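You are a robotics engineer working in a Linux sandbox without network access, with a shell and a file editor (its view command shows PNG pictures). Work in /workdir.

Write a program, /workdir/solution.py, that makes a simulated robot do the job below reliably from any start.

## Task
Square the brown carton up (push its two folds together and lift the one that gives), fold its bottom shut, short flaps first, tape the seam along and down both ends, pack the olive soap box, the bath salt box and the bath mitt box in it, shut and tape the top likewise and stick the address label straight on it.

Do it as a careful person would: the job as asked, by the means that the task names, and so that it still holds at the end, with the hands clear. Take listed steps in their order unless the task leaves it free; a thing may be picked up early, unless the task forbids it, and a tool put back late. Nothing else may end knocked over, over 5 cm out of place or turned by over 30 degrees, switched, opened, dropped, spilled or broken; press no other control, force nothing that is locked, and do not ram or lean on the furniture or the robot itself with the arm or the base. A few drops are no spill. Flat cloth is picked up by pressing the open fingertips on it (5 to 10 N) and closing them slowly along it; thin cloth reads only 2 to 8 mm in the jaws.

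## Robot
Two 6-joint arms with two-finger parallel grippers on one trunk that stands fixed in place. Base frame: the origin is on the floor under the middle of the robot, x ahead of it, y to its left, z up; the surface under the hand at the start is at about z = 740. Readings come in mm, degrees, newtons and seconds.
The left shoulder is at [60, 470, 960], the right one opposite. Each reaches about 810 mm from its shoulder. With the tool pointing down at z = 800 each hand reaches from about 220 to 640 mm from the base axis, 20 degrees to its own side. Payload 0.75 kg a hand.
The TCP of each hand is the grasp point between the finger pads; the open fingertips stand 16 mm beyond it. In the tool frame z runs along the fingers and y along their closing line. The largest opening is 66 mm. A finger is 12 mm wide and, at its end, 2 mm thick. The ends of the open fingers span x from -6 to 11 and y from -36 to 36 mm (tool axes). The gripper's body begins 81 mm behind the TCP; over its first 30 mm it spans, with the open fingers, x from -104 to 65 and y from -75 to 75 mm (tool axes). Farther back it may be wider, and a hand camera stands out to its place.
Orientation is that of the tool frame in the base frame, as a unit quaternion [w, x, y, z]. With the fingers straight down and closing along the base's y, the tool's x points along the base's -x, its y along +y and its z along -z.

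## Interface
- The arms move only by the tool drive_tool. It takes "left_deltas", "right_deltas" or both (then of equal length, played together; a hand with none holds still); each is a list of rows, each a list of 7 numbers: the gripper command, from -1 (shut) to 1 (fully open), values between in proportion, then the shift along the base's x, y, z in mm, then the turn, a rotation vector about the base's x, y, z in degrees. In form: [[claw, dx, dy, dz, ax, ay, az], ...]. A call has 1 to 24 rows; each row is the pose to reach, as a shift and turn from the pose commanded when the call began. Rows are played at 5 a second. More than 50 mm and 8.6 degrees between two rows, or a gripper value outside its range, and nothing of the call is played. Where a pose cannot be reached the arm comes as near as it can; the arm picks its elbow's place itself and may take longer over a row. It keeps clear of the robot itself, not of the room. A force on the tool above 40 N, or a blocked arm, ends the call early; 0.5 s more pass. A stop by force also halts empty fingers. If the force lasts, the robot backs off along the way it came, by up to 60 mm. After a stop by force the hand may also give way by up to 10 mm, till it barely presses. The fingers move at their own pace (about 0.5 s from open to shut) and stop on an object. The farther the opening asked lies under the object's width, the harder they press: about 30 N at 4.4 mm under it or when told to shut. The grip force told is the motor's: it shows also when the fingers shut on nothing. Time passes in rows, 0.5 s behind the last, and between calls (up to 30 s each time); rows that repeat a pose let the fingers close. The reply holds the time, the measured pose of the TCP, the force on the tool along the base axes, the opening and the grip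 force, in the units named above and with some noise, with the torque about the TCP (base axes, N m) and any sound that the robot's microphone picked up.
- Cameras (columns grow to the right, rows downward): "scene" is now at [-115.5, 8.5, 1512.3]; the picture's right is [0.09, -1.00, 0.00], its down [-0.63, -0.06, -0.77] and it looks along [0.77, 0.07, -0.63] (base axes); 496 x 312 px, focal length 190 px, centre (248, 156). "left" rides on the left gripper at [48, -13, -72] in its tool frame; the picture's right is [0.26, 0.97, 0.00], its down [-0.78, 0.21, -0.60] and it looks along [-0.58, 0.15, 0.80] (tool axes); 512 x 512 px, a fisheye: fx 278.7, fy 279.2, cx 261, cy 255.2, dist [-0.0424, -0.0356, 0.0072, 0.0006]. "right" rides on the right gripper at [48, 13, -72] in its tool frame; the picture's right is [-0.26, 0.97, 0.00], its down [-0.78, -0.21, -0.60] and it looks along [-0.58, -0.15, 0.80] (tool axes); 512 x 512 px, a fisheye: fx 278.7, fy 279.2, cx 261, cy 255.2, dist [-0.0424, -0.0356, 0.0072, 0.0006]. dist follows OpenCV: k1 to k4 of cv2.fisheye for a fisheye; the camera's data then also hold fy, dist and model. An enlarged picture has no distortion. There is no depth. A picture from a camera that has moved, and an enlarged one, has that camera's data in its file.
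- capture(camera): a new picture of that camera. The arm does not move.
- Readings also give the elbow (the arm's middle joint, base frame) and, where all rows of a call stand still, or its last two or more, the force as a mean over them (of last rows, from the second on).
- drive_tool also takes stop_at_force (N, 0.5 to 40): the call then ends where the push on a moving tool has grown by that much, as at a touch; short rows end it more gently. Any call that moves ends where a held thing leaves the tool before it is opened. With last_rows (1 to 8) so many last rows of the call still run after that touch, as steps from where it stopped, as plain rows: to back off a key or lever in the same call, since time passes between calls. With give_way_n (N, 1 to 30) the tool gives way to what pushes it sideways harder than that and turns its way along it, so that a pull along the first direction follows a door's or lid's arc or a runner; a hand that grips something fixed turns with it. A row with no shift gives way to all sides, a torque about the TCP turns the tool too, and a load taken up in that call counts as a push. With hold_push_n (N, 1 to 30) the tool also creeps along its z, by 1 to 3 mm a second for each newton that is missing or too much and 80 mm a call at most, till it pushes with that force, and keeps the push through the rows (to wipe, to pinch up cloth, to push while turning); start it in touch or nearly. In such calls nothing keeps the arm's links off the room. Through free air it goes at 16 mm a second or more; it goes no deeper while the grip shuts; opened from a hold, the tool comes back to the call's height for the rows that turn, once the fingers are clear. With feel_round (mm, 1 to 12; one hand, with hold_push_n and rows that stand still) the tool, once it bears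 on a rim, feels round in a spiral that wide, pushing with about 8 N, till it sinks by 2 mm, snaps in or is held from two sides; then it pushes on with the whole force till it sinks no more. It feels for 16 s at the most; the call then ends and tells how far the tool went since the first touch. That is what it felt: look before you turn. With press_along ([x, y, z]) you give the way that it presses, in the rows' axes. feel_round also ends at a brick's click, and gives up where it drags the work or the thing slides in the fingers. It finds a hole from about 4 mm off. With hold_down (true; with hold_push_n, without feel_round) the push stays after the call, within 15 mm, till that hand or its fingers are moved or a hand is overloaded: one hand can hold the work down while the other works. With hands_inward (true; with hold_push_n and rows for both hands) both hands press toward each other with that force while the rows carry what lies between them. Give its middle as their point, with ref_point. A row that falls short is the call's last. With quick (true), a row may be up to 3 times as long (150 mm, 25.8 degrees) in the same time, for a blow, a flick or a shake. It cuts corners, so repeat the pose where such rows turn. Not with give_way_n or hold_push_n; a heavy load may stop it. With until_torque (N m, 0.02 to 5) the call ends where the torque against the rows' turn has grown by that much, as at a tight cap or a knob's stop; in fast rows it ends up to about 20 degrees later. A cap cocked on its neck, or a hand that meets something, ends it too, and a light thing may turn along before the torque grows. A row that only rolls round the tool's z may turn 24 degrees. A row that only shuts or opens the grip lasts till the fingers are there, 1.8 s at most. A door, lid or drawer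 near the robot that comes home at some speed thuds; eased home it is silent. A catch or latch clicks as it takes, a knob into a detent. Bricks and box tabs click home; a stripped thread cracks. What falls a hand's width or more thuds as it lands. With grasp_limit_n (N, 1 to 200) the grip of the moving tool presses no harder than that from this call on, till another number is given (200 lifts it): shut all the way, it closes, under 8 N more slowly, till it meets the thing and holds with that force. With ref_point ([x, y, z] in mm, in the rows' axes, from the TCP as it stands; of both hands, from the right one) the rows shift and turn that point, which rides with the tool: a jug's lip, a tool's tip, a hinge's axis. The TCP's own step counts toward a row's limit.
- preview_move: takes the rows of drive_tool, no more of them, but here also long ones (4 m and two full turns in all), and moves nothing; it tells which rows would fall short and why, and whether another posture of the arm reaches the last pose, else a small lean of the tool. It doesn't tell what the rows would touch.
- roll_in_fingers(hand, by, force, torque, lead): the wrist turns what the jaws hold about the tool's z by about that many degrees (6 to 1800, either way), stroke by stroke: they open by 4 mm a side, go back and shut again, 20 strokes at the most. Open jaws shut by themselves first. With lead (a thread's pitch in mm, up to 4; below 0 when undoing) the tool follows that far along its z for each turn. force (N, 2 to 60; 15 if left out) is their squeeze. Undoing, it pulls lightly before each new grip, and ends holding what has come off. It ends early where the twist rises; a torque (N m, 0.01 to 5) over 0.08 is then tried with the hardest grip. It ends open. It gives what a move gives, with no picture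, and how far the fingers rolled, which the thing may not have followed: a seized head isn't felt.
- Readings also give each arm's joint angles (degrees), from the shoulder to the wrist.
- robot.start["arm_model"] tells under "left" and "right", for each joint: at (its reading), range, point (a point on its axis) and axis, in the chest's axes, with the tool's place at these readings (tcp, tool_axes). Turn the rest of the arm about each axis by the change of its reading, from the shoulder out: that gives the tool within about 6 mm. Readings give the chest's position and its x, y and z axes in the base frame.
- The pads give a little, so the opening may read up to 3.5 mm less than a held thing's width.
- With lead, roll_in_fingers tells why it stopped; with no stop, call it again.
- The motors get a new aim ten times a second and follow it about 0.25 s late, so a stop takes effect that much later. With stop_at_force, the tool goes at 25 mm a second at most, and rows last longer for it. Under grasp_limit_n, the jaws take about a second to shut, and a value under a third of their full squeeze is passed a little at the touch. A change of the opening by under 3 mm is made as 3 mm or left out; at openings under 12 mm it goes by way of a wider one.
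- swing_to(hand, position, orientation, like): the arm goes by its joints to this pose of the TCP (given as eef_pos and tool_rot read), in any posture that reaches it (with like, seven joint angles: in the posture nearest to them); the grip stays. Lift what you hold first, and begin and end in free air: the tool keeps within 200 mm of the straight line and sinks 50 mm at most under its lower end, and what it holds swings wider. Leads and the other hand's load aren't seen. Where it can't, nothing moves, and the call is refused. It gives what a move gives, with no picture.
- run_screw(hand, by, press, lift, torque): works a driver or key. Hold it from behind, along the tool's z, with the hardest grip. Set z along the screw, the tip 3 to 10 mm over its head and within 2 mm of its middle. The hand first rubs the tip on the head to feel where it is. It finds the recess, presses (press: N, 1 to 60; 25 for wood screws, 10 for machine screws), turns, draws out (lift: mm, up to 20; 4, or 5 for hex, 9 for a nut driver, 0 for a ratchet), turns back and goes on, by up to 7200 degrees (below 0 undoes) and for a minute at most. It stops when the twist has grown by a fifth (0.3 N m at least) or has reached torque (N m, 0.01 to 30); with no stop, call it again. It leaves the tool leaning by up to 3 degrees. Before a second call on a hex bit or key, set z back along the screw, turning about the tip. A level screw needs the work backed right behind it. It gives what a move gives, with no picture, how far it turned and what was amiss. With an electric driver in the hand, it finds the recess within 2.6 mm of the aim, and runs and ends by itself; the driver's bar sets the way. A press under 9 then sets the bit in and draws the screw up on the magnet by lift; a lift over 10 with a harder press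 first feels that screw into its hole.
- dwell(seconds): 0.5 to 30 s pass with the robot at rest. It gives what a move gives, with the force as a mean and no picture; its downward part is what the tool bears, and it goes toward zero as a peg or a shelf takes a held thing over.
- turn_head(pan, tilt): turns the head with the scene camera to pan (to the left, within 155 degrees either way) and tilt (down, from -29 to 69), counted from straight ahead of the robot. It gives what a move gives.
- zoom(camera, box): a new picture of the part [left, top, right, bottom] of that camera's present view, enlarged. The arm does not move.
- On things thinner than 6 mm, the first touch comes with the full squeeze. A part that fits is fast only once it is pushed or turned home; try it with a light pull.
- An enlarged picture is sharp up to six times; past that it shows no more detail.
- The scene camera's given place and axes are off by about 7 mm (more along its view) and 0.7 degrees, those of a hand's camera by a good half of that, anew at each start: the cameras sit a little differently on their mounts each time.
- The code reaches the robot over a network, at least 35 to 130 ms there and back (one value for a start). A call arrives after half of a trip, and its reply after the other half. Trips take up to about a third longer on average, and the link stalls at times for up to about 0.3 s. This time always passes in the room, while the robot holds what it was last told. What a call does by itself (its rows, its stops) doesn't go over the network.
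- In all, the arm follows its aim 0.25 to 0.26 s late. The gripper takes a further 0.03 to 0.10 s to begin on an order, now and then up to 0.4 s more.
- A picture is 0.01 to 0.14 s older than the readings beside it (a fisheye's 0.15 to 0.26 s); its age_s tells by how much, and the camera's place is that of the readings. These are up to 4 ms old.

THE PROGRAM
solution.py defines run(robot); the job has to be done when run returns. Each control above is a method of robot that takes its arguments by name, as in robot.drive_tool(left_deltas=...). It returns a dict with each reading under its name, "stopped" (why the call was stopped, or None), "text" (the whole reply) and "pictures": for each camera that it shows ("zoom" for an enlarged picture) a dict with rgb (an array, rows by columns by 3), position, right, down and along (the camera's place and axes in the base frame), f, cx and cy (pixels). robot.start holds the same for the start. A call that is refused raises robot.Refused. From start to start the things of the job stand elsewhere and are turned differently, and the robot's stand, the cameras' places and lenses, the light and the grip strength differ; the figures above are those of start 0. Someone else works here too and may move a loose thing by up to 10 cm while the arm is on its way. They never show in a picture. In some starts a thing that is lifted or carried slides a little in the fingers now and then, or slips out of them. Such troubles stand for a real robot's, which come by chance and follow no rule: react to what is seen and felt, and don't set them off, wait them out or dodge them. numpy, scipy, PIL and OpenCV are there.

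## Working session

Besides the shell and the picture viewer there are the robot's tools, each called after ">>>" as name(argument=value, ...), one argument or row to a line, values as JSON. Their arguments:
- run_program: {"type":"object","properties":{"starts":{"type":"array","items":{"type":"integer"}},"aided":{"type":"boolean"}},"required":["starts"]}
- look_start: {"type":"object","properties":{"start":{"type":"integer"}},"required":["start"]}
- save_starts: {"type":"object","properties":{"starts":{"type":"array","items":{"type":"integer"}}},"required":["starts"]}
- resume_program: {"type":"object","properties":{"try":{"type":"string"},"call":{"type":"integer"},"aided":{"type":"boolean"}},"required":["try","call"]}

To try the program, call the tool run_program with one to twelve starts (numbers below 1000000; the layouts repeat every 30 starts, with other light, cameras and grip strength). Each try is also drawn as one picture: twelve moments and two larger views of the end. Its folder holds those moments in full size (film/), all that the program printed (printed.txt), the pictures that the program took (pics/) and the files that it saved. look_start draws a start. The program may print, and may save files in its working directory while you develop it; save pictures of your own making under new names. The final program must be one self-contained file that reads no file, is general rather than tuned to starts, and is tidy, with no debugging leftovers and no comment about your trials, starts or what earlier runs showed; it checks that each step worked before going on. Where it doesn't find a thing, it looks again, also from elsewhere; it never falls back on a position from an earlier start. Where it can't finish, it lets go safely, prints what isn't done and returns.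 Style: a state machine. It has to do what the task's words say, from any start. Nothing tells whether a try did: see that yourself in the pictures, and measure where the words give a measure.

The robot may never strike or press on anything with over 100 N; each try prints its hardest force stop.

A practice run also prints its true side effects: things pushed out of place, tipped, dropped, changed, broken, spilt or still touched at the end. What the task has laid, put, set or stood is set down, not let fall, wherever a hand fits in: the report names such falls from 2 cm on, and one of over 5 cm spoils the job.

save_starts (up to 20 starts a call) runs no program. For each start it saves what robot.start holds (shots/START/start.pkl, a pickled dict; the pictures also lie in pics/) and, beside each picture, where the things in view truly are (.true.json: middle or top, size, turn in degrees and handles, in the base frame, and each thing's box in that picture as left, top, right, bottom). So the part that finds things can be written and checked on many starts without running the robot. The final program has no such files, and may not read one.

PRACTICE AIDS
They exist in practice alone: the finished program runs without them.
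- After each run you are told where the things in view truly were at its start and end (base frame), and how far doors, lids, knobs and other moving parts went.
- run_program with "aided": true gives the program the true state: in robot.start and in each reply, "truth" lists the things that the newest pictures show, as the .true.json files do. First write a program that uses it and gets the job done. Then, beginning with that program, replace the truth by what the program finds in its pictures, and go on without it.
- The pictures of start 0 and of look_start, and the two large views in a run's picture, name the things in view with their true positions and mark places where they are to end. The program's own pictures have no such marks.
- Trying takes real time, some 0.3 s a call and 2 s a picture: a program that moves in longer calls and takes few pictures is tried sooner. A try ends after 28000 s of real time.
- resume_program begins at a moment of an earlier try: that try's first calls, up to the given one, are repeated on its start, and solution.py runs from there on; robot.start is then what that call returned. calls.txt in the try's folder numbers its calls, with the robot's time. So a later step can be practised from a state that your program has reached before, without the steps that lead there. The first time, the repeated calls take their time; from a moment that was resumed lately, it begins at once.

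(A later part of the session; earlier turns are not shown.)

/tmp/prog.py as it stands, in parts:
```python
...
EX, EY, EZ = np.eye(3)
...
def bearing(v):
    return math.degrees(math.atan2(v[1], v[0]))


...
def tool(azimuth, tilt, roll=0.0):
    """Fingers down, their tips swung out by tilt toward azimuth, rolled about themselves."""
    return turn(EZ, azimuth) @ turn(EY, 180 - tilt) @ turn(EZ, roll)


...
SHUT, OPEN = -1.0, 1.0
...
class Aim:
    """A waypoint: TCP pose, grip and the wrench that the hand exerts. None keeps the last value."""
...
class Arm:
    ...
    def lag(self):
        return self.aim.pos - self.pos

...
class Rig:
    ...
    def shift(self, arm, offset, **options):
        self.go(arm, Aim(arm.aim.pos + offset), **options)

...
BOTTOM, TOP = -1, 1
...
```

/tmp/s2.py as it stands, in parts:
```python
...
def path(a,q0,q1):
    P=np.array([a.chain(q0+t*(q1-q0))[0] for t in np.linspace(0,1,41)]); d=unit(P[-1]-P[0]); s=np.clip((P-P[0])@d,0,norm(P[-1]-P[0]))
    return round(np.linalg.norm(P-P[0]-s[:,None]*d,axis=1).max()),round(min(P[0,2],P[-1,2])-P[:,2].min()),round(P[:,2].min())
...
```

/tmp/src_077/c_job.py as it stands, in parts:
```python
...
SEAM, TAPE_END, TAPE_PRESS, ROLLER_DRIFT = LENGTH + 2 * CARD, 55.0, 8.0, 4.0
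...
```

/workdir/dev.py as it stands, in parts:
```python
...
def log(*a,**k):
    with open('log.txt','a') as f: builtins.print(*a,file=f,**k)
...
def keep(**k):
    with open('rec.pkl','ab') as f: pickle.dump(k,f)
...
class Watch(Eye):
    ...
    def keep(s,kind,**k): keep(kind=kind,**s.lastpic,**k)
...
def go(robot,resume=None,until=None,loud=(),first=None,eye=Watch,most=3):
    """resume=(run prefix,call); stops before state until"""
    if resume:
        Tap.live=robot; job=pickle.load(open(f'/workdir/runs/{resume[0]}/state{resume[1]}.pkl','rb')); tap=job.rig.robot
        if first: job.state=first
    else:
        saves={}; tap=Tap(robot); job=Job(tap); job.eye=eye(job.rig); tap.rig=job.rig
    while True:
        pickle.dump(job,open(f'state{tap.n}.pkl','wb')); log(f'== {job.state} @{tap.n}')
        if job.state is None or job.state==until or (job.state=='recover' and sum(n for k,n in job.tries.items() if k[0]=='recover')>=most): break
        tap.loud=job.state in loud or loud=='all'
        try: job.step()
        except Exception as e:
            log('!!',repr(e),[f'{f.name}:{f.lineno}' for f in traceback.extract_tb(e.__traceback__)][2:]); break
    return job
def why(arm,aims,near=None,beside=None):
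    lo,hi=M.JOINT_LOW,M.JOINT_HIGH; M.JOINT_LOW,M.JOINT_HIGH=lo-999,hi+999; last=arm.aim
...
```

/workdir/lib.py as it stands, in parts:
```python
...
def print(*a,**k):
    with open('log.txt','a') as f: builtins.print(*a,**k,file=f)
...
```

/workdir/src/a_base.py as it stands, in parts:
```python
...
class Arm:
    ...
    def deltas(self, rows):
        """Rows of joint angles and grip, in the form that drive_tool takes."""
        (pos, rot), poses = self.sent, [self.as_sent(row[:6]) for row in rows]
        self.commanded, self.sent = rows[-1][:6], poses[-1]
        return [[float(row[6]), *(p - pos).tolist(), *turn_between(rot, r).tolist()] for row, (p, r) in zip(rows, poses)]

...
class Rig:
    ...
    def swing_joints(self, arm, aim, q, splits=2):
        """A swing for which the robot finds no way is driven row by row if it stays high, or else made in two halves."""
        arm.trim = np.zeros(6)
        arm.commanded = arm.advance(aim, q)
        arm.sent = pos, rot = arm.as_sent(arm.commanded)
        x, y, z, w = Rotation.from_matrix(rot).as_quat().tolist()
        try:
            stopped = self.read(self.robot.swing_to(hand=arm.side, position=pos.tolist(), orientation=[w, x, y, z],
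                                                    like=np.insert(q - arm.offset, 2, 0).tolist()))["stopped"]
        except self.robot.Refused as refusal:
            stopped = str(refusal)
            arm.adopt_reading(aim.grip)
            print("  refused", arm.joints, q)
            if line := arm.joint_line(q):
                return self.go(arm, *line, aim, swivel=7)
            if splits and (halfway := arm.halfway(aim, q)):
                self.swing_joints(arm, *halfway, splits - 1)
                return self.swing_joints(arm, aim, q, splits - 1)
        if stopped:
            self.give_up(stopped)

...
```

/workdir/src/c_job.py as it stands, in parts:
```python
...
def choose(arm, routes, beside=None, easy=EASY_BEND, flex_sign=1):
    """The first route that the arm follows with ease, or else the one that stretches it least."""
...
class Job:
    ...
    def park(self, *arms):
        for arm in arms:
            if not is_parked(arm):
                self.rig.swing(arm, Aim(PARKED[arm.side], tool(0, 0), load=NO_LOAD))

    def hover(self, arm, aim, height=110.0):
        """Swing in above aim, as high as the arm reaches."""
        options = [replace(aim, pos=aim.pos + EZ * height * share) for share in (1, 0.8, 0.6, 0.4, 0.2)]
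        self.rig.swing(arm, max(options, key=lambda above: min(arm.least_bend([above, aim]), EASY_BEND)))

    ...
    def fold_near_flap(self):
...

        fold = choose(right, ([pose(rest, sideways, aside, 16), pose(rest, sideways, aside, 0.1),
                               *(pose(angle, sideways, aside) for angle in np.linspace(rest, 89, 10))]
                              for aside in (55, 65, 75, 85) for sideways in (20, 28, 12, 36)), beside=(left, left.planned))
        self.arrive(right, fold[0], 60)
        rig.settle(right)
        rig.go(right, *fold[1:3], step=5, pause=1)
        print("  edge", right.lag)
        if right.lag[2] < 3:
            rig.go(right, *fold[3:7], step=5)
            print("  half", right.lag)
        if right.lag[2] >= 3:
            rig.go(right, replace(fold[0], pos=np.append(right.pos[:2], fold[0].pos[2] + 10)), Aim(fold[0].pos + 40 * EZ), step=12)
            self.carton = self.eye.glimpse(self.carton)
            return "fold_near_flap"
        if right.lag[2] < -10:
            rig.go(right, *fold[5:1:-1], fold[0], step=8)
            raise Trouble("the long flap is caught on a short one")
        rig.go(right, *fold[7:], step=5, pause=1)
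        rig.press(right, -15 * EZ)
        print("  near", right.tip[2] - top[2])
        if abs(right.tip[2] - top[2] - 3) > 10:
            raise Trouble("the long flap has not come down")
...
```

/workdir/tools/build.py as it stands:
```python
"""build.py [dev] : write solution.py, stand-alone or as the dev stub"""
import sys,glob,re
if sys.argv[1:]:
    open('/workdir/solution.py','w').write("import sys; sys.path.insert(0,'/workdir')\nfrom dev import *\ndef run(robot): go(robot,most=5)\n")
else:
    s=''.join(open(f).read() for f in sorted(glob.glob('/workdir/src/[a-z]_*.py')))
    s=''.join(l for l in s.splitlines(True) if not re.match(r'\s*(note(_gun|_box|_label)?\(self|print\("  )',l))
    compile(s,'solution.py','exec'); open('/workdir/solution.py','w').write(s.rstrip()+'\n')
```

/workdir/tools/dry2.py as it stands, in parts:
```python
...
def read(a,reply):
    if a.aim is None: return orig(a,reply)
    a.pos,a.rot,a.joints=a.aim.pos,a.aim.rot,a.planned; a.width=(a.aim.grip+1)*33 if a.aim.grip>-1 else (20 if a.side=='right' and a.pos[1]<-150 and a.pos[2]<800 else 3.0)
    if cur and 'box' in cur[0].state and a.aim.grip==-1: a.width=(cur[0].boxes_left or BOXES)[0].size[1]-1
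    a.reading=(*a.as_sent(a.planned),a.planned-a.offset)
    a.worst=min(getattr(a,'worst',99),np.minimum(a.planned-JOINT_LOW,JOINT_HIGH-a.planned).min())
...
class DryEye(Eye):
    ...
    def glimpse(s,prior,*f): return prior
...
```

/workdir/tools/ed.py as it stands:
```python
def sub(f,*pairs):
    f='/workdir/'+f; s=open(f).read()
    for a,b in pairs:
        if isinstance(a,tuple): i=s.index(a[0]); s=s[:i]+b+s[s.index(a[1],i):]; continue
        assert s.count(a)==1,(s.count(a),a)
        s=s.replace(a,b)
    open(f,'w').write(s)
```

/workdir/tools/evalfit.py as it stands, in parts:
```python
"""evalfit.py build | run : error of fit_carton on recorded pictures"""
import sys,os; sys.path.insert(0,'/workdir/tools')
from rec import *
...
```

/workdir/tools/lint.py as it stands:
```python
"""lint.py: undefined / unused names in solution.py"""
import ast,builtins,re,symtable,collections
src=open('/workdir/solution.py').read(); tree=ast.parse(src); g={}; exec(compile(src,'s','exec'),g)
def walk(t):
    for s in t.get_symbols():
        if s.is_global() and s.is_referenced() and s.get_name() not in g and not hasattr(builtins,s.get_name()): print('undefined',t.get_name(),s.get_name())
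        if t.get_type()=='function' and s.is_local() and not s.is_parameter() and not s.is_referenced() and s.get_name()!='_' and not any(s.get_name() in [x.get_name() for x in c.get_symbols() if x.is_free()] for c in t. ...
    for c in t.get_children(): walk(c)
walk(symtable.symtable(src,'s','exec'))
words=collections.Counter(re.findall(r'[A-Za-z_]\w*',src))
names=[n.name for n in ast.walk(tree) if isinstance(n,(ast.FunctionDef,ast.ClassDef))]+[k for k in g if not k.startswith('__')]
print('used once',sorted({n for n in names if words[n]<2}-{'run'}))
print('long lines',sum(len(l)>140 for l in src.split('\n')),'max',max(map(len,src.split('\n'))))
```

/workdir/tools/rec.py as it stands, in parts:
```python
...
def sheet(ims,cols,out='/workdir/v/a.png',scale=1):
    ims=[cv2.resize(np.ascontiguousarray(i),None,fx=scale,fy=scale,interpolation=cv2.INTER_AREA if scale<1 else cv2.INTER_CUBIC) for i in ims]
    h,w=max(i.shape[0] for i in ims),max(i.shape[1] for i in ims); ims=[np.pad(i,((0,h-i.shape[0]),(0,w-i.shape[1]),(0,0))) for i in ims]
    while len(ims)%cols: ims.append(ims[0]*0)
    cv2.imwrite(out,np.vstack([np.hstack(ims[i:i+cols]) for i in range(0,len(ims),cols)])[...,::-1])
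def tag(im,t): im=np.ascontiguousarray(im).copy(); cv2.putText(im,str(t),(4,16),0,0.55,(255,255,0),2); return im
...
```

>>> run_program(
  starts=[770562,202029,595219,895488],
)

```text
start 770562: the program ran to its end; ended at 982 s after 555 calls; force stops 0; side effects: none; picture: runs/084_start770562/film.png
truly, at the start (base frame, mm): brown carton middle [385.0, 28.0, 742.0], turned -84.0 degrees; olive soap box middle [571.0, 327.0, 776.0], turned 115.0 degrees; brown carton inside top [343.0, 24.0, 813.0], turned -84.0 degrees; bath salt box middle [483.0, 330.0, 781.0], turned 115.0 degrees; bath mitt box middle [427.0, 266.0, 779.0], turned 115.0 degrees; address label middle [406.0, -483.0, 815.0], turned -67.0 degrees; gift board middle [492.0, 312.0, 744.0], turned 115.0 degrees; brown carton back bottom flap middle [317.0, -120.0, 751.0], turned to 0.0 degrees (shut 90.0, open 0.0); brown carton back wall middle [400.0, -111.0, 751.0], turned to 178.0 degrees (shut 90.0, open 0.0); brown carton left top flap middle [461.0, 67.0, 748.0], turned to 0.0 degrees (shut 90.0, open 0.0); brown carton left wall middle [381.0, 58.0, 748.0], turned to 2.0 degrees (shut 90.0, open 0.0); brown carton back top flap middle [484.0, -101.0, 751.0], turned to 0.0 degrees (shut 90.0, open 0.0); brown carton front bottom flap middle [302.0, 19.0, 742.0], turned to 0.0 degrees (shut 90.0, open 0.0); brown carton left bottom flap middle [302.0, 49.0, 748.0], turned to 0.0 degrees (shut 90.0, open 0.0); brown carton front top flap middle [468.0, 38.0, 742.0], turned to 0.0 degrees (shut 90.0, open 0.0); red tape gun middle [446.0, -283.0, 769.0], turned -7.0 degrees
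truly, at the end (base frame, mm): brown carton middle [328.0, -41.0, 790.0], turned 152.0 degrees; olive soap box middle [352.0, 12.0, 771.0], turned 63.0 degrees; brown carton inside top [362.0, 22.0, 748.0], turned 152.0 degrees; bath salt box middle [407.0, -27.0, 780.0], turned 63.0 degrees; bath mitt box middle [312.0, 40.0, 778.0], turned 62.0 degrees; address label middle [361.0, -16.0, 840.0], turned -117.0 degrees; label feeder middle [441.0, -468.0, 777.0], turned -67.0 degrees
truly, parts that move: brown carton back bottom flap turns from 90 (shut) to 0 (open) degrees: 0 at the start, -83.3 to 90.3 on the way, 90 at the end; brown carton back wall turns from 90 (shut) to 0 (open) degrees: 178 at the start, 45 to 178 on the way, 90.7 at the end; brown carton left top flap turns from 90 (shut) to 0 (open) degrees: 0 at the start, -2.2 to 108.1 on the way, 90 at the end; brown carton left wall turns from 90 (shut) to 0 (open) degrees: 2 at the start, 2 to 135 on the way, 89.3 at the end; brown carton back top flap turns from 90 (shut) to 0 (open) degrees: 0 at the start, -1.3 to 90.3 on the way, 90.3 at the end; brown carton front bottom flap turns from 90 (shut) to 0 (open) degrees: 0 at the start, -1.4 to 90.6 on the way, 90 at the end; brown carton left bottom flap turns from 90 (shut) to 0 (open) degrees: 0 at the start, 0 to 123.3 on the way, 89.7 at the end; brown carton front top flap turns from 90 (shut) to 0 (open) degrees: 0 at the start, -1.3 to 90.7 on the way, 90.3 at the end

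start 202029: the program ran to its end; ended at 907 s after 517 calls; force stops 0; side effects: none; picture: runs/084_start202029/film.png
truly, at the start (base frame, mm): brown carton middle [454.0, -33.0, 742.0], turned -72.0 degrees; olive soap box middle [493.0, 191.0, 776.0], turned -11.0 degrees; brown carton inside top [414.0, -46.0, 813.0], turned -72.0 degrees; bath salt box middle [547.0, 260.0, 781.0], turned -11.0 degrees; bath mitt box middle [527.0, 343.0, 779.0], turned -11.0 degrees; address label middle [462.0, -558.0, 815.0], turned -67.0 degrees; brown carton back bottom flap middle [417.0, -192.0, 751.0], turned to 0.0 degrees (shut 90.0, open 0.0); brown carton left bottom flap middle [369.0, -29.0, 748.0], turned to 0.0 degrees (shut 90.0, open 0.0); brown carton front bottom flap middle [374.0, -59.0, 742.0], turned to 0.0 degrees (shut 90.0, open 0.0); brown carton left wall middle [445.0, -5.0, 748.0], turned to 2.0 degrees (shut 90.0, open 0.0); brown carton back wall middle [497.0, -167.0, 751.0], turned to 178.0 degrees (shut 90.0, open 0.0); brown carton left top flap middle [521.0, 20.0, 748.0], turned to 0.0 degrees (shut 90.0, open 0.0); red tape gun middle [433.0, -337.0, 769.0], turned -14.0 degrees; gift board middle [527.0, 264.0, 744.0], turned -11.0 degrees; brown carton front top flap middle [534.0, -8.0, 742.0], turned to 0.0 degrees (shut 90.0, open 0.0); brown carton back top flap middle [577.0, -141.0, 751.0], turned to 0.0 degrees (shut 90.0, open 0.0)
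truly, at the end (base frame, mm): brown carton middle [317.0, -120.0, 859.0], turned -27.0 degrees; olive soap box middle [493.0, 191.0, 776.0], turned -11.0 degrees; brown carton inside top [350.0, -56.0, 901.0], turned -27.0 degrees; bath salt box middle [547.0, 260.0, 781.0], turned -11.0 degrees; bath mitt box middle [527.0, 343.0, 779.0], turned -11.0 degrees; address label middle [462.0, -558.0, 815.0], turned -67.0 degrees; label feeder middle [497.0, -543.0, 777.0], turned -67.0 degrees
truly, parts that move: brown carton back bottom flap turns from 90 (shut) to 0 (open) degrees: 0 at the start, -82.2 to 90.4 on the way, 90.3 at the end; brown carton left bottom flap turns from 90 (shut) to 0 (open) degrees: 0 at the start, 0 to 121.8 on the way, 90 at the end; brown carton front bottom flap turns from 90 (shut) to 0 (open) degrees: 0 at the start, -1.5 to 90.8 on the way, 90.1 at the end; brown carton left wall turns from 90 (shut) to 0 (open) degrees: 2 at the start, 2 to 135 on the way, 91.2 at the end; brown carton back wall turns from 90 (shut) to 0 (open) degrees: 178 at the start, 45 to 178 on the way, 88.8 at the end; brown carton left top flap turns from 90 (shut) to 0 (open) degrees: 0 at the start, 0 to 0 on the way, 0 at the end; brown carton front top flap turns from 90 (shut) to 0 (open) degrees: 0 at the start, -1.7 to 8.6 on the way, 1.1 at the end; brown carton back top flap turns from 90 (shut) to 0 (open) degrees: 0 at the start, -7.1 to 3.1 on the way, 0.6 at the end
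take gun: the tape gun has turned in the jaws
take gun: the tape gun has turned in the jaws
Not done: tape the bottom, pack the olive soap box, pack the bath salt box, pack the bath mitt box, fold the top shut, tape the top, stick the label on

start 595219: the program ran to its end; ended at 855 s after 529 calls; force stops 0; side effects: none; picture: runs/084_start595219/film.png
truly, at the start (base frame, mm): brown carton middle [433.0, 194.0, 742.0], turned -85.0 degrees; olive soap box middle [508.0, 499.0, 776.0], turned 121.0 degrees; brown carton inside top [392.0, 190.0, 813.0], turned -85.0 degrees; bath salt box middle [420.0, 493.0, 781.0], turned 121.0 degrees; bath mitt box middle [371.0, 423.0, 779.0], turned 121.0 degrees; address label middle [473.0, -387.0, 815.0], turned -96.0 degrees; brown carton back bottom flap middle [362.0, 47.0, 751.0], turned to 0.0 degrees (shut 90.0, open 0.0); brown carton back wall middle [446.0, 54.0, 751.0], turned to 178.0 degrees (shut 90.0, open 0.0); brown carton front bottom flap middle [350.0, 186.0, 742.0], turned to 0.0 degrees (shut 90.0, open 0.0); brown carton left bottom flap middle [351.0, 217.0, 748.0], turned to 0.0 degrees (shut 90.0, open 0.0); brown carton left wall middle [431.0, 224.0, 748.0], turned to 2.0 degrees (shut 90.0, open 0.0); brown carton back top flap middle [529.0, 61.0, 751.0], turned to 0.0 degrees (shut 90.0, open 0.0); gift board middle [430.0, 476.0, 744.0], turned 121.0 degrees; brown carton left top flap middle [510.0, 230.0, 748.0], turned to 0.0 degrees (shut 90.0, open 0.0); red tape gun middle [464.0, -230.0, 769.0], turned 2.0 degrees
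truly, at the end (base frame, mm): brown carton middle [321.0, -43.0, 790.0], turned 152.0 degrees; olive soap box middle [348.0, 12.0, 771.0], turned 62.0 degrees; brown carton inside top [354.0, 20.0, 748.0], turned 152.0 degrees; bath salt box middle [401.0, -26.0, 780.0], turned 62.0 degrees; bath mitt box middle [303.0, 39.0, 778.0], turned 62.0 degrees; address label middle [473.0, -387.0, 815.0], turned -96.0 degrees; gift board middle [430.0, 476.0, 744.0], turned 121.0 degrees
truly, parts that move: brown carton back bottom flap turns from 90 (shut) to 0 (open) degrees: 0 at the start, -96.3 to 90.3 on the way, 90 at the end; brown carton back wall turns from 90 (shut) to 0 (open) degrees: 178 at the start, 45 to 178 on the way, 90.4 at the end; brown carton front bottom flap turns from 90 (shut) to 0 (open) degrees: 0 at the start, -1.7 to 90.8 on the way, 90 at the end; brown carton left bottom flap turns from 90 (shut) to 0 (open) degrees: 0 at the start, 0 to 122.2 on the way, 89.7 at the end; brown carton left wall turns from 90 (shut) to 0 (open) degrees: 2 at the start, 2 to 135 on the way, 89.6 at the end; brown carton back top flap turns from 90 (shut) to 0 (open) degrees: 0 at the start, -0.2 to 3.1 on the way, -0.1 at the end; brown carton left top flap turns from 90 (shut) to 0 (open) degrees: 0 at the start, -1.7 to 108 on the way, 80.5 at the end; brown carton front top flap turns from 90 (shut) to 0 (open) degrees: 0 at the start, -2.2 to 42 on the way, 16 at the end
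take box: the bath salt box is not between the fingers
Not done: fold the top shut, tape the top, stick the label on

start 895488: the program ran to its end; ended at 956 s after 554 calls; force stops 0; side effects: none; picture: runs/084_start895488/film.png
truly, at the start (base frame, mm): brown carton middle [450.0, 112.0, 742.0], turned -83.0 degrees; olive soap box middle [532.0, 284.0, 776.0], turned 5.0 degrees; brown carton inside top [409.0, 107.0, 813.0], turned -83.0 degrees; bath salt box middle [566.0, 365.0, 781.0], turned 5.0 degrees; bath mitt box middle [525.0, 440.0, 779.0], turned 5.0 degrees; address label middle [424.0, -397.0, 815.0], turned -62.0 degrees; brown carton back bottom flap middle [385.0, -37.0, 751.0], turned to 0.0 degrees (shut 90.0, open 0.0); brown carton back wall middle [468.0, -27.0, 751.0], turned to 178.0 degrees (shut 90.0, open 0.0); brown carton front bottom flap middle [367.0, 101.0, 742.0], turned to 0.0 degrees (shut 90.0, open 0.0); brown carton left bottom flap middle [367.0, 132.0, 748.0], turned to 0.0 degrees (shut 90.0, open 0.0); gift board middle [546.0, 363.0, 744.0], turned 5.0 degrees; brown carton left wall middle [446.0, 142.0, 748.0], turned to 2.0 degrees (shut 90.0, open 0.0); brown carton back top flap middle [551.0, -16.0, 751.0], turned to 0.0 degrees (shut 90.0, open 0.0); red tape gun middle [464.0, -197.0, 769.0], turned -2.0 degrees; brown carton front top flap middle [533.0, 122.0, 742.0], turned to 0.0 degrees (shut 90.0, open 0.0); brown carton left top flap middle [526.0, 152.0, 748.0], turned to 0.0 degrees (shut 90.0, open 0.0)
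truly, at the end (base frame, mm): brown carton middle [321.0, -43.0, 790.0], turned 152.0 degrees; olive soap box middle [346.0, 10.0, 771.0], turned -117.0 degrees; brown carton inside top [355.0, 20.0, 748.0], turned 152.0 degrees; bath salt box middle [396.0, -26.0, 780.0], turned -118.0 degrees; bath mitt box middle [304.0, 38.0, 778.0], turned -118.0 degrees; address label middle [351.0, -21.0, 840.0], turned -119.0 degrees
truly, parts that move: brown carton back bottom flap turns from 90 (shut) to 0 (open) degrees: 0 at the start, -81.5 to 90.4 on the way, 90 at the end; brown carton back wall turns from 90 (shut) to 0 (open) degrees: 178 at the start, 45 to 178 on the way, 91 at the end; brown carton front bottom flap turns from 90 (shut) to 0 (open) degrees: 0 at the start, -1.5 to 90.7 on the way, 90 at the end; brown carton left bottom flap turns from 90 (shut) to 0 (open) degrees: 0 at the start, 0 to 124.5 on the way, 89.7 at the end; brown carton left wall turns from 90 (shut) to 0 (open) degrees: 2 at the start, 2 to 135 on the way, 89 at the end; brown carton back top flap turns from 90 (shut) to 0 (open) degrees: 0 at the start, -1 to 90.4 on the way, 90.3 at the end; brown carton front top flap turns from 90 (shut) to 0 (open) degrees: 0 at the start, -1.8 to 90.8 on the way, 90.3 at the end; brown carton left top flap turns from 90 (shut) to 0 (open) degrees: 0 at the start, -2.4 to 106.9 on the way, 89.9 at the end
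```

```bash
cd /workdir; cp solution.py v/solution_084.py; ls runs/084_start202029; ls runs/084_start202029/pics | wc -l; ls runs/084_start202029/pics | tail -70 | tr '\n' ' '; echo; ls runs/084_start595219/pics | tail -40 | tr '\n' ' '
```

```text
calls.txt
film
film.png
pics
printed.txt
solution.py
232
407_zoom.json 407_zoom.png 408_zoom.json 408_zoom.png 425_zoom.json 425_zoom.png 438_zoom.json 438_zoom.png 439_zoom.json 439_zoom.png 440_zoom.json 440_zoom.png 441_zoom.json 441_zoom.png 442_zoom.json 442_zoom.png 443_zoom.json 443_zoom.png 447_zoom.json 447_zoom.png 448_zoom.json 448_zoom.png 454_zoom.json 454_zoom.png 466_zoom.json 466_zoom.png 467_zoom.json 467_zoom.png 468_zoom.json 468_zoom.png 469_zoom.json 469_zoom.png 475_zoom.json 475_zoom.png 476_zoom.json 476_zoom.png 482_zoom.json 482_zoom.png 494_zoom.json 494_zoom.png 495_zoom.json 495_zoom.png 496_zoom.json 496_zoom.png 497_zoom.json 497_zoom.png 500_zoom.json 500_zoom.png 501_zoom.json 501_zoom.png 507_zoom.json 507_zoom.png 511_zoom.json 511_zoom.png 513_zoom.json 513_zoom.png 523_zoom.json 523_zoom.png 527_zoom.json 527_zoom.png 537_zoom.json 537_zoom.png 538_zoom.json 538_zoom.png 554_zoom.json 554_zoom.png 567_zoom.json 567_zoom.png 568_zoom.json 568_zoom.png 
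452_zoom.json 452_zoom.png 468_zoom.json 468_zoom.png 469_zoom.json 469_zoom.png 470_zoom.json 470_zoom.png 473_zoom.json 473_zoom.png 474_zoom.json 474_zoom.png 480_zoom.json 480_zoom.png 481_zoom.json 481_zoom.png 498_zoom.json 498_zoom.png 501_zoom.json 501_zoom.png 505_zoom.json 505_zoom.png 509_zoom.json 509_zoom.png 516_zoom.json 516_zoom.png 525_zoom.json 525_zoom.png 534_zoom.json 534_zoom.png 543_zoom.json 543_zoom.png 550_zoom.json 550_zoom.png 559_zoom.json 559_zoom.png 566_zoom.json 566_zoom.png 575_zoom.json 575_zoom.png 
```

View /workdir/runs/084_start202029/film.png

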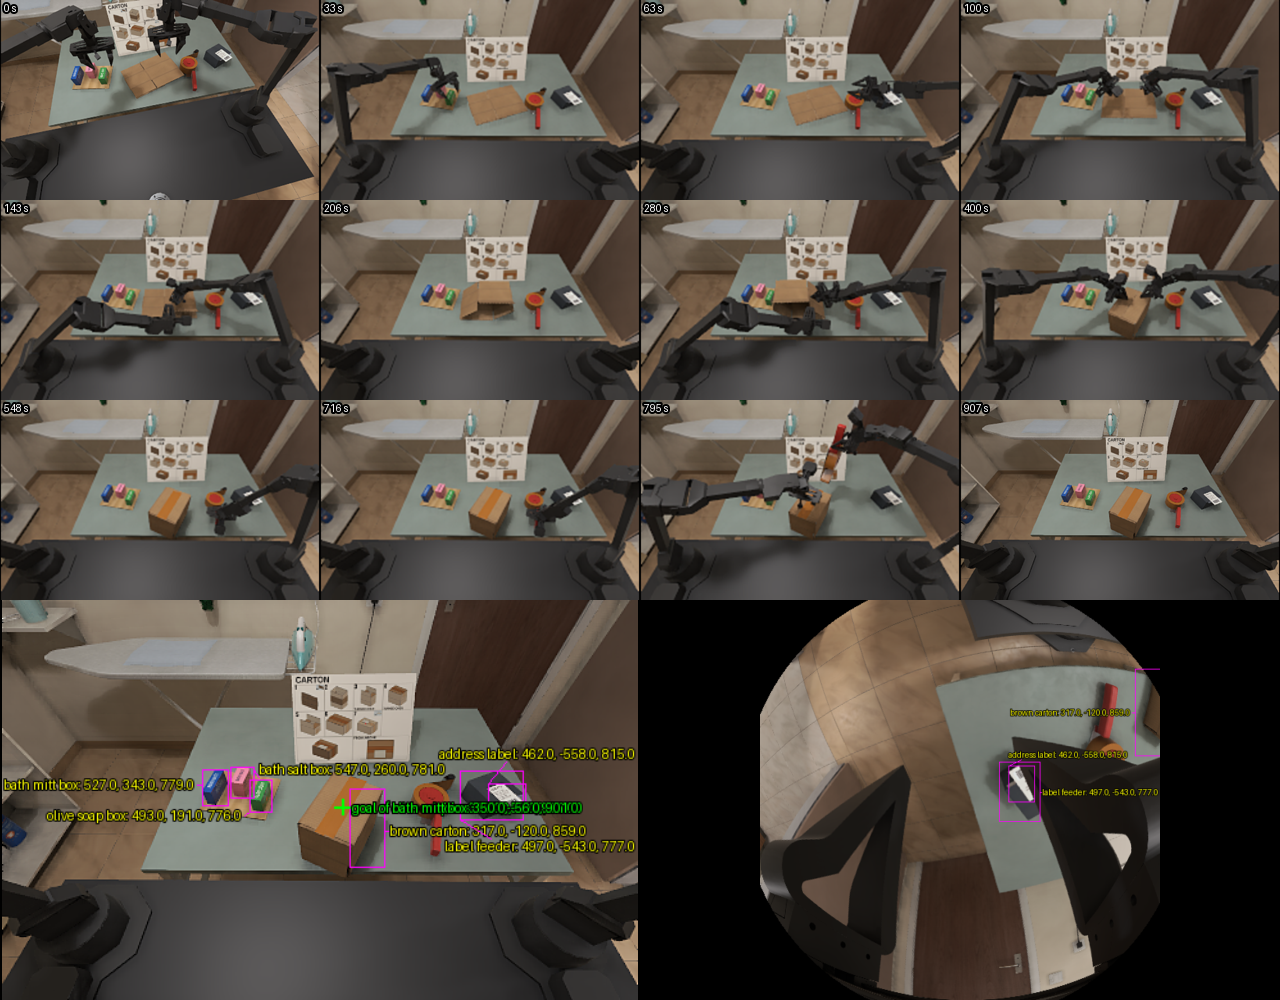

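```bash
cd /workdir && ls runs/084_start202029/pics/*.png | xargs -n1 basename | cut -d_ -f1 | awk '$1>230' | tr '\n' ' '; cat >> tools/rec.py <<'E'
def files(run,*nums,cols=4,scale=0.66,crop=(slice(None),slice(None))):
    ims=[]
    for n in nums:
        s,n=n if isinstance(n,tuple) else ('',n)
        ims.append(tag(cv2.imread(glob.glob(f'/workdir/runs/{run}{s}/pics/{n:03d}_*.png')[0])[...,::-1][crop],f'{s} {n}'))
    sheet(ims,cols,scale=scale)
E
python3 - <<'E'
import sys; sys.path.insert(0,'tools')
from rec import *
files('084_start',*[(595219,n) for n in (505,509,516,525,534,543,559,575)])
E
```

```text
233 237 243 256 269 270 271 274 275 282 287 289 297 301 316 317 334 347 348 349 350 351 352 355 356 363 370 372 380 384 407 408 425 438 439 440 441 442 443 447 448 454 466 467 468 469 475 476 482 494 495 496 497 500 501 507 511 513 523 527 537 538 554 567 568 
```

View /workdir/v/a.png

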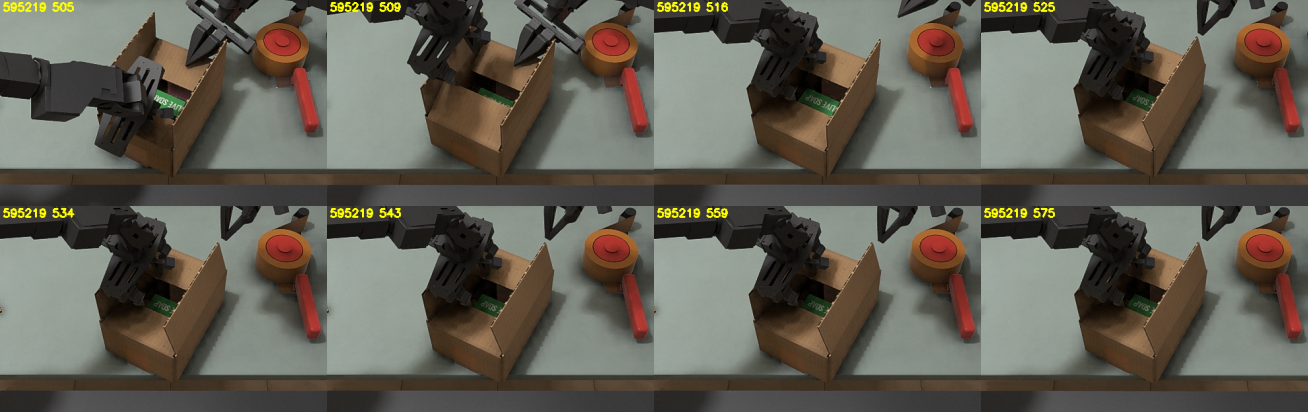

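```bash
cd /workdir && python3 - <<'E'
import sys; sys.path.insert(0,'tools')
from rec import *
files('084_start202029',282,289,297,301,316,317,348,363,380,384,408,425)
E
sed -n '/def gun_pivot/,/def is_raised/p' src/c_eye.py; awk '{print $1,$2,$4}' runs/084_start202029/calls.txt | sed -n '272,335p' | sed 's/drive_tool/d/; s/swing_to/sw/' | tr '\n' ';'
```

```text
    def gun_pivot(self, gun, arm):
        """By how much more the gun has turned in the jaws: finely by the tape on its roller, roughly by its outline."""
        origin, axes = gun.pose(arm.pos, arm.rot)
        picture = self.look(origin + axes @ (ROLL + ROLLER) / 2, 230)
        outline_score, tape = gun_score(picture), 2 * ramp(picture.warmth, 0.8, 1.1) - 1

        def roller_score(x):
            origin, axes = gun.pivoted(x[0]).pose(arm.pos, arm.rot)
            return picture.total(tape, [origin + (ROLLER_FRONT + x[1] * EY) @ axes.T]) / picture.camera.scale(origin) ** 2

        rough = max(range(-30, 41), key=lambda angle: outline_score(*gun.pivoted(angle).pose(arm.pos, arm.rot))) - PLATE_BIAS
        start = max(itertools.product(range(rough - 6, rough + 10), range(-18, 13, 3)), key=roller_score)
        area, (fine, _) = climb(roller_score, start, (0.6, 2), 2)
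        print("  pivot", rough, round(fine, 1), round(area))
        return fine if area > 180 else rough * (abs(rough) > 8)

    def is_raised(self, carton, flap):
272 474.9 d;273 476.3 d;274 477.9 d;275 478.0 zoom;276 478.1 zoom;277 483.6 d;278 486.1 d;279 487.7 d;280 490.4 d;281 492.2 d;282 493.6 d;283 496.1 d;284 497.9 d;285 499.4 d;286 501.9 d;287 503.6 d;288 505.3 d;289 510.7 d;290 512.1 d;291 516.1 d;292 516.2 zoom;293 517.5 d;294 519.3 d;295 522.1 d;296 525.1 d;297 530.1 d;298 530.9 d;299 533.1 d;300 534.8 d;301 536.0 d;302 538.3 sw;303 540.8 sw;304 540.8 zoom;305 541.1 zoom;306 541.2 zoom;307 541.6 zoom;308 541.9 zoom;309 542.0 zoom;310 544.6 sw;311 545.8 d;312 545.9 zoom;313 546.0 zoom;314 547.9 d;315 549.7 d;316 554.6 d;317 556.6 d;318 559.0 d;319 559.1 zoom;320 562.2 sw;321 563.6 d;322 564.4 d;323 565.3 d;324 566.1 d;325 566.9 d;326 567.0 zoom;327 569.9 d;328 570.0 zoom;329 572.1 d;330 572.9 d;331 575.5 d;332 578.4 d;333 580.4 d;334 583.4 d;335 583.5 zoom;
```

View /workdir/v/a.png

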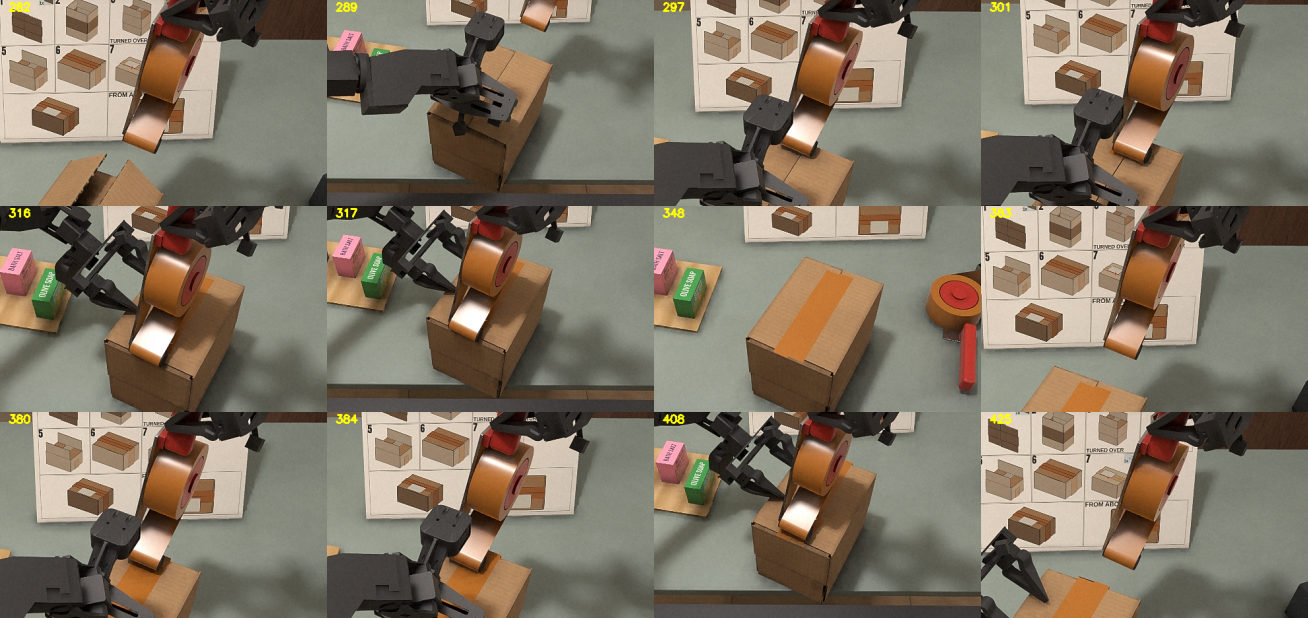

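```bash
cd /workdir && python3 - <<'E'
import sys; sys.path.insert(0,'/workdir/tools')
from ed import sub
sub('src/c_job.py',
(('''        if right.lag[2] < 3:
''','''            rig.go(right, replace(fold[0], pos=np.append('''),'''        on_edge = right.lag[2] < 3
        if on_edge:
            rig.go(right, *fold[3:7], step=5)
            print("  half", right.lag)
        if not on_edge or right.lag[2] > 5.5:
'''),
('''            self.carton = self.eye.glimpse(self.carton)
            return "fold_near_flap"''','''            self.carton = self.eye.glimpse(self.carton, flap)
            return "fold_near_flap"'''))
s=open('dev.py').read()
s=s.replace('''    return job
def why''','''    if job.state is None and job.end==TOP:
        try: far_wall(job)
        except Exception as e: log('  far wall',repr(e))
    return job
def far_wall(job):
    top,run,across=job.seam; a=job.right
    aim,=choose(a,([Aim(top-(SEAM/2+d)*run+h*EZ-s*across,tool(bearing(run)+az,tilt),OPEN)] for d,h,s in((70,50,0),(50,50,30),(40,60,50)) for az in(0,-30,-50) for tilt in(0,10,20)),easy=50)
    job.hover(a,aim,60); job.rig.go(a,aim,pause=2); p=job.rig.robot.capture(camera='right')['pictures']['right']; keep(kind='far',call=job.rig.robot.n,rgb=p['rgb']); job.rig.shift(a,50*EZ); job.park(a)
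def why''')
open('dev.py','w').write(s)
E
python3 tools/build.py dev; python3 tools/dry2.py 3 | tail -3; python3 -c "
import random; r=random.Random(85); print([30*r.randrange(100,30000)+k for k in (3,4,6,10,11,13,14,15,16,17,18,19,23,25,26,28)], [s%30 for s in (770562,202029,595219,895488)])"
```

```text
3 == None @390
[199203, 692404, 607626, 809200, 108281, 318433, 892814, 191805, 221746, 456407, 767178, 761149, 835313, 895525, 343286, 575368] [12, 9, 19, 18]
```

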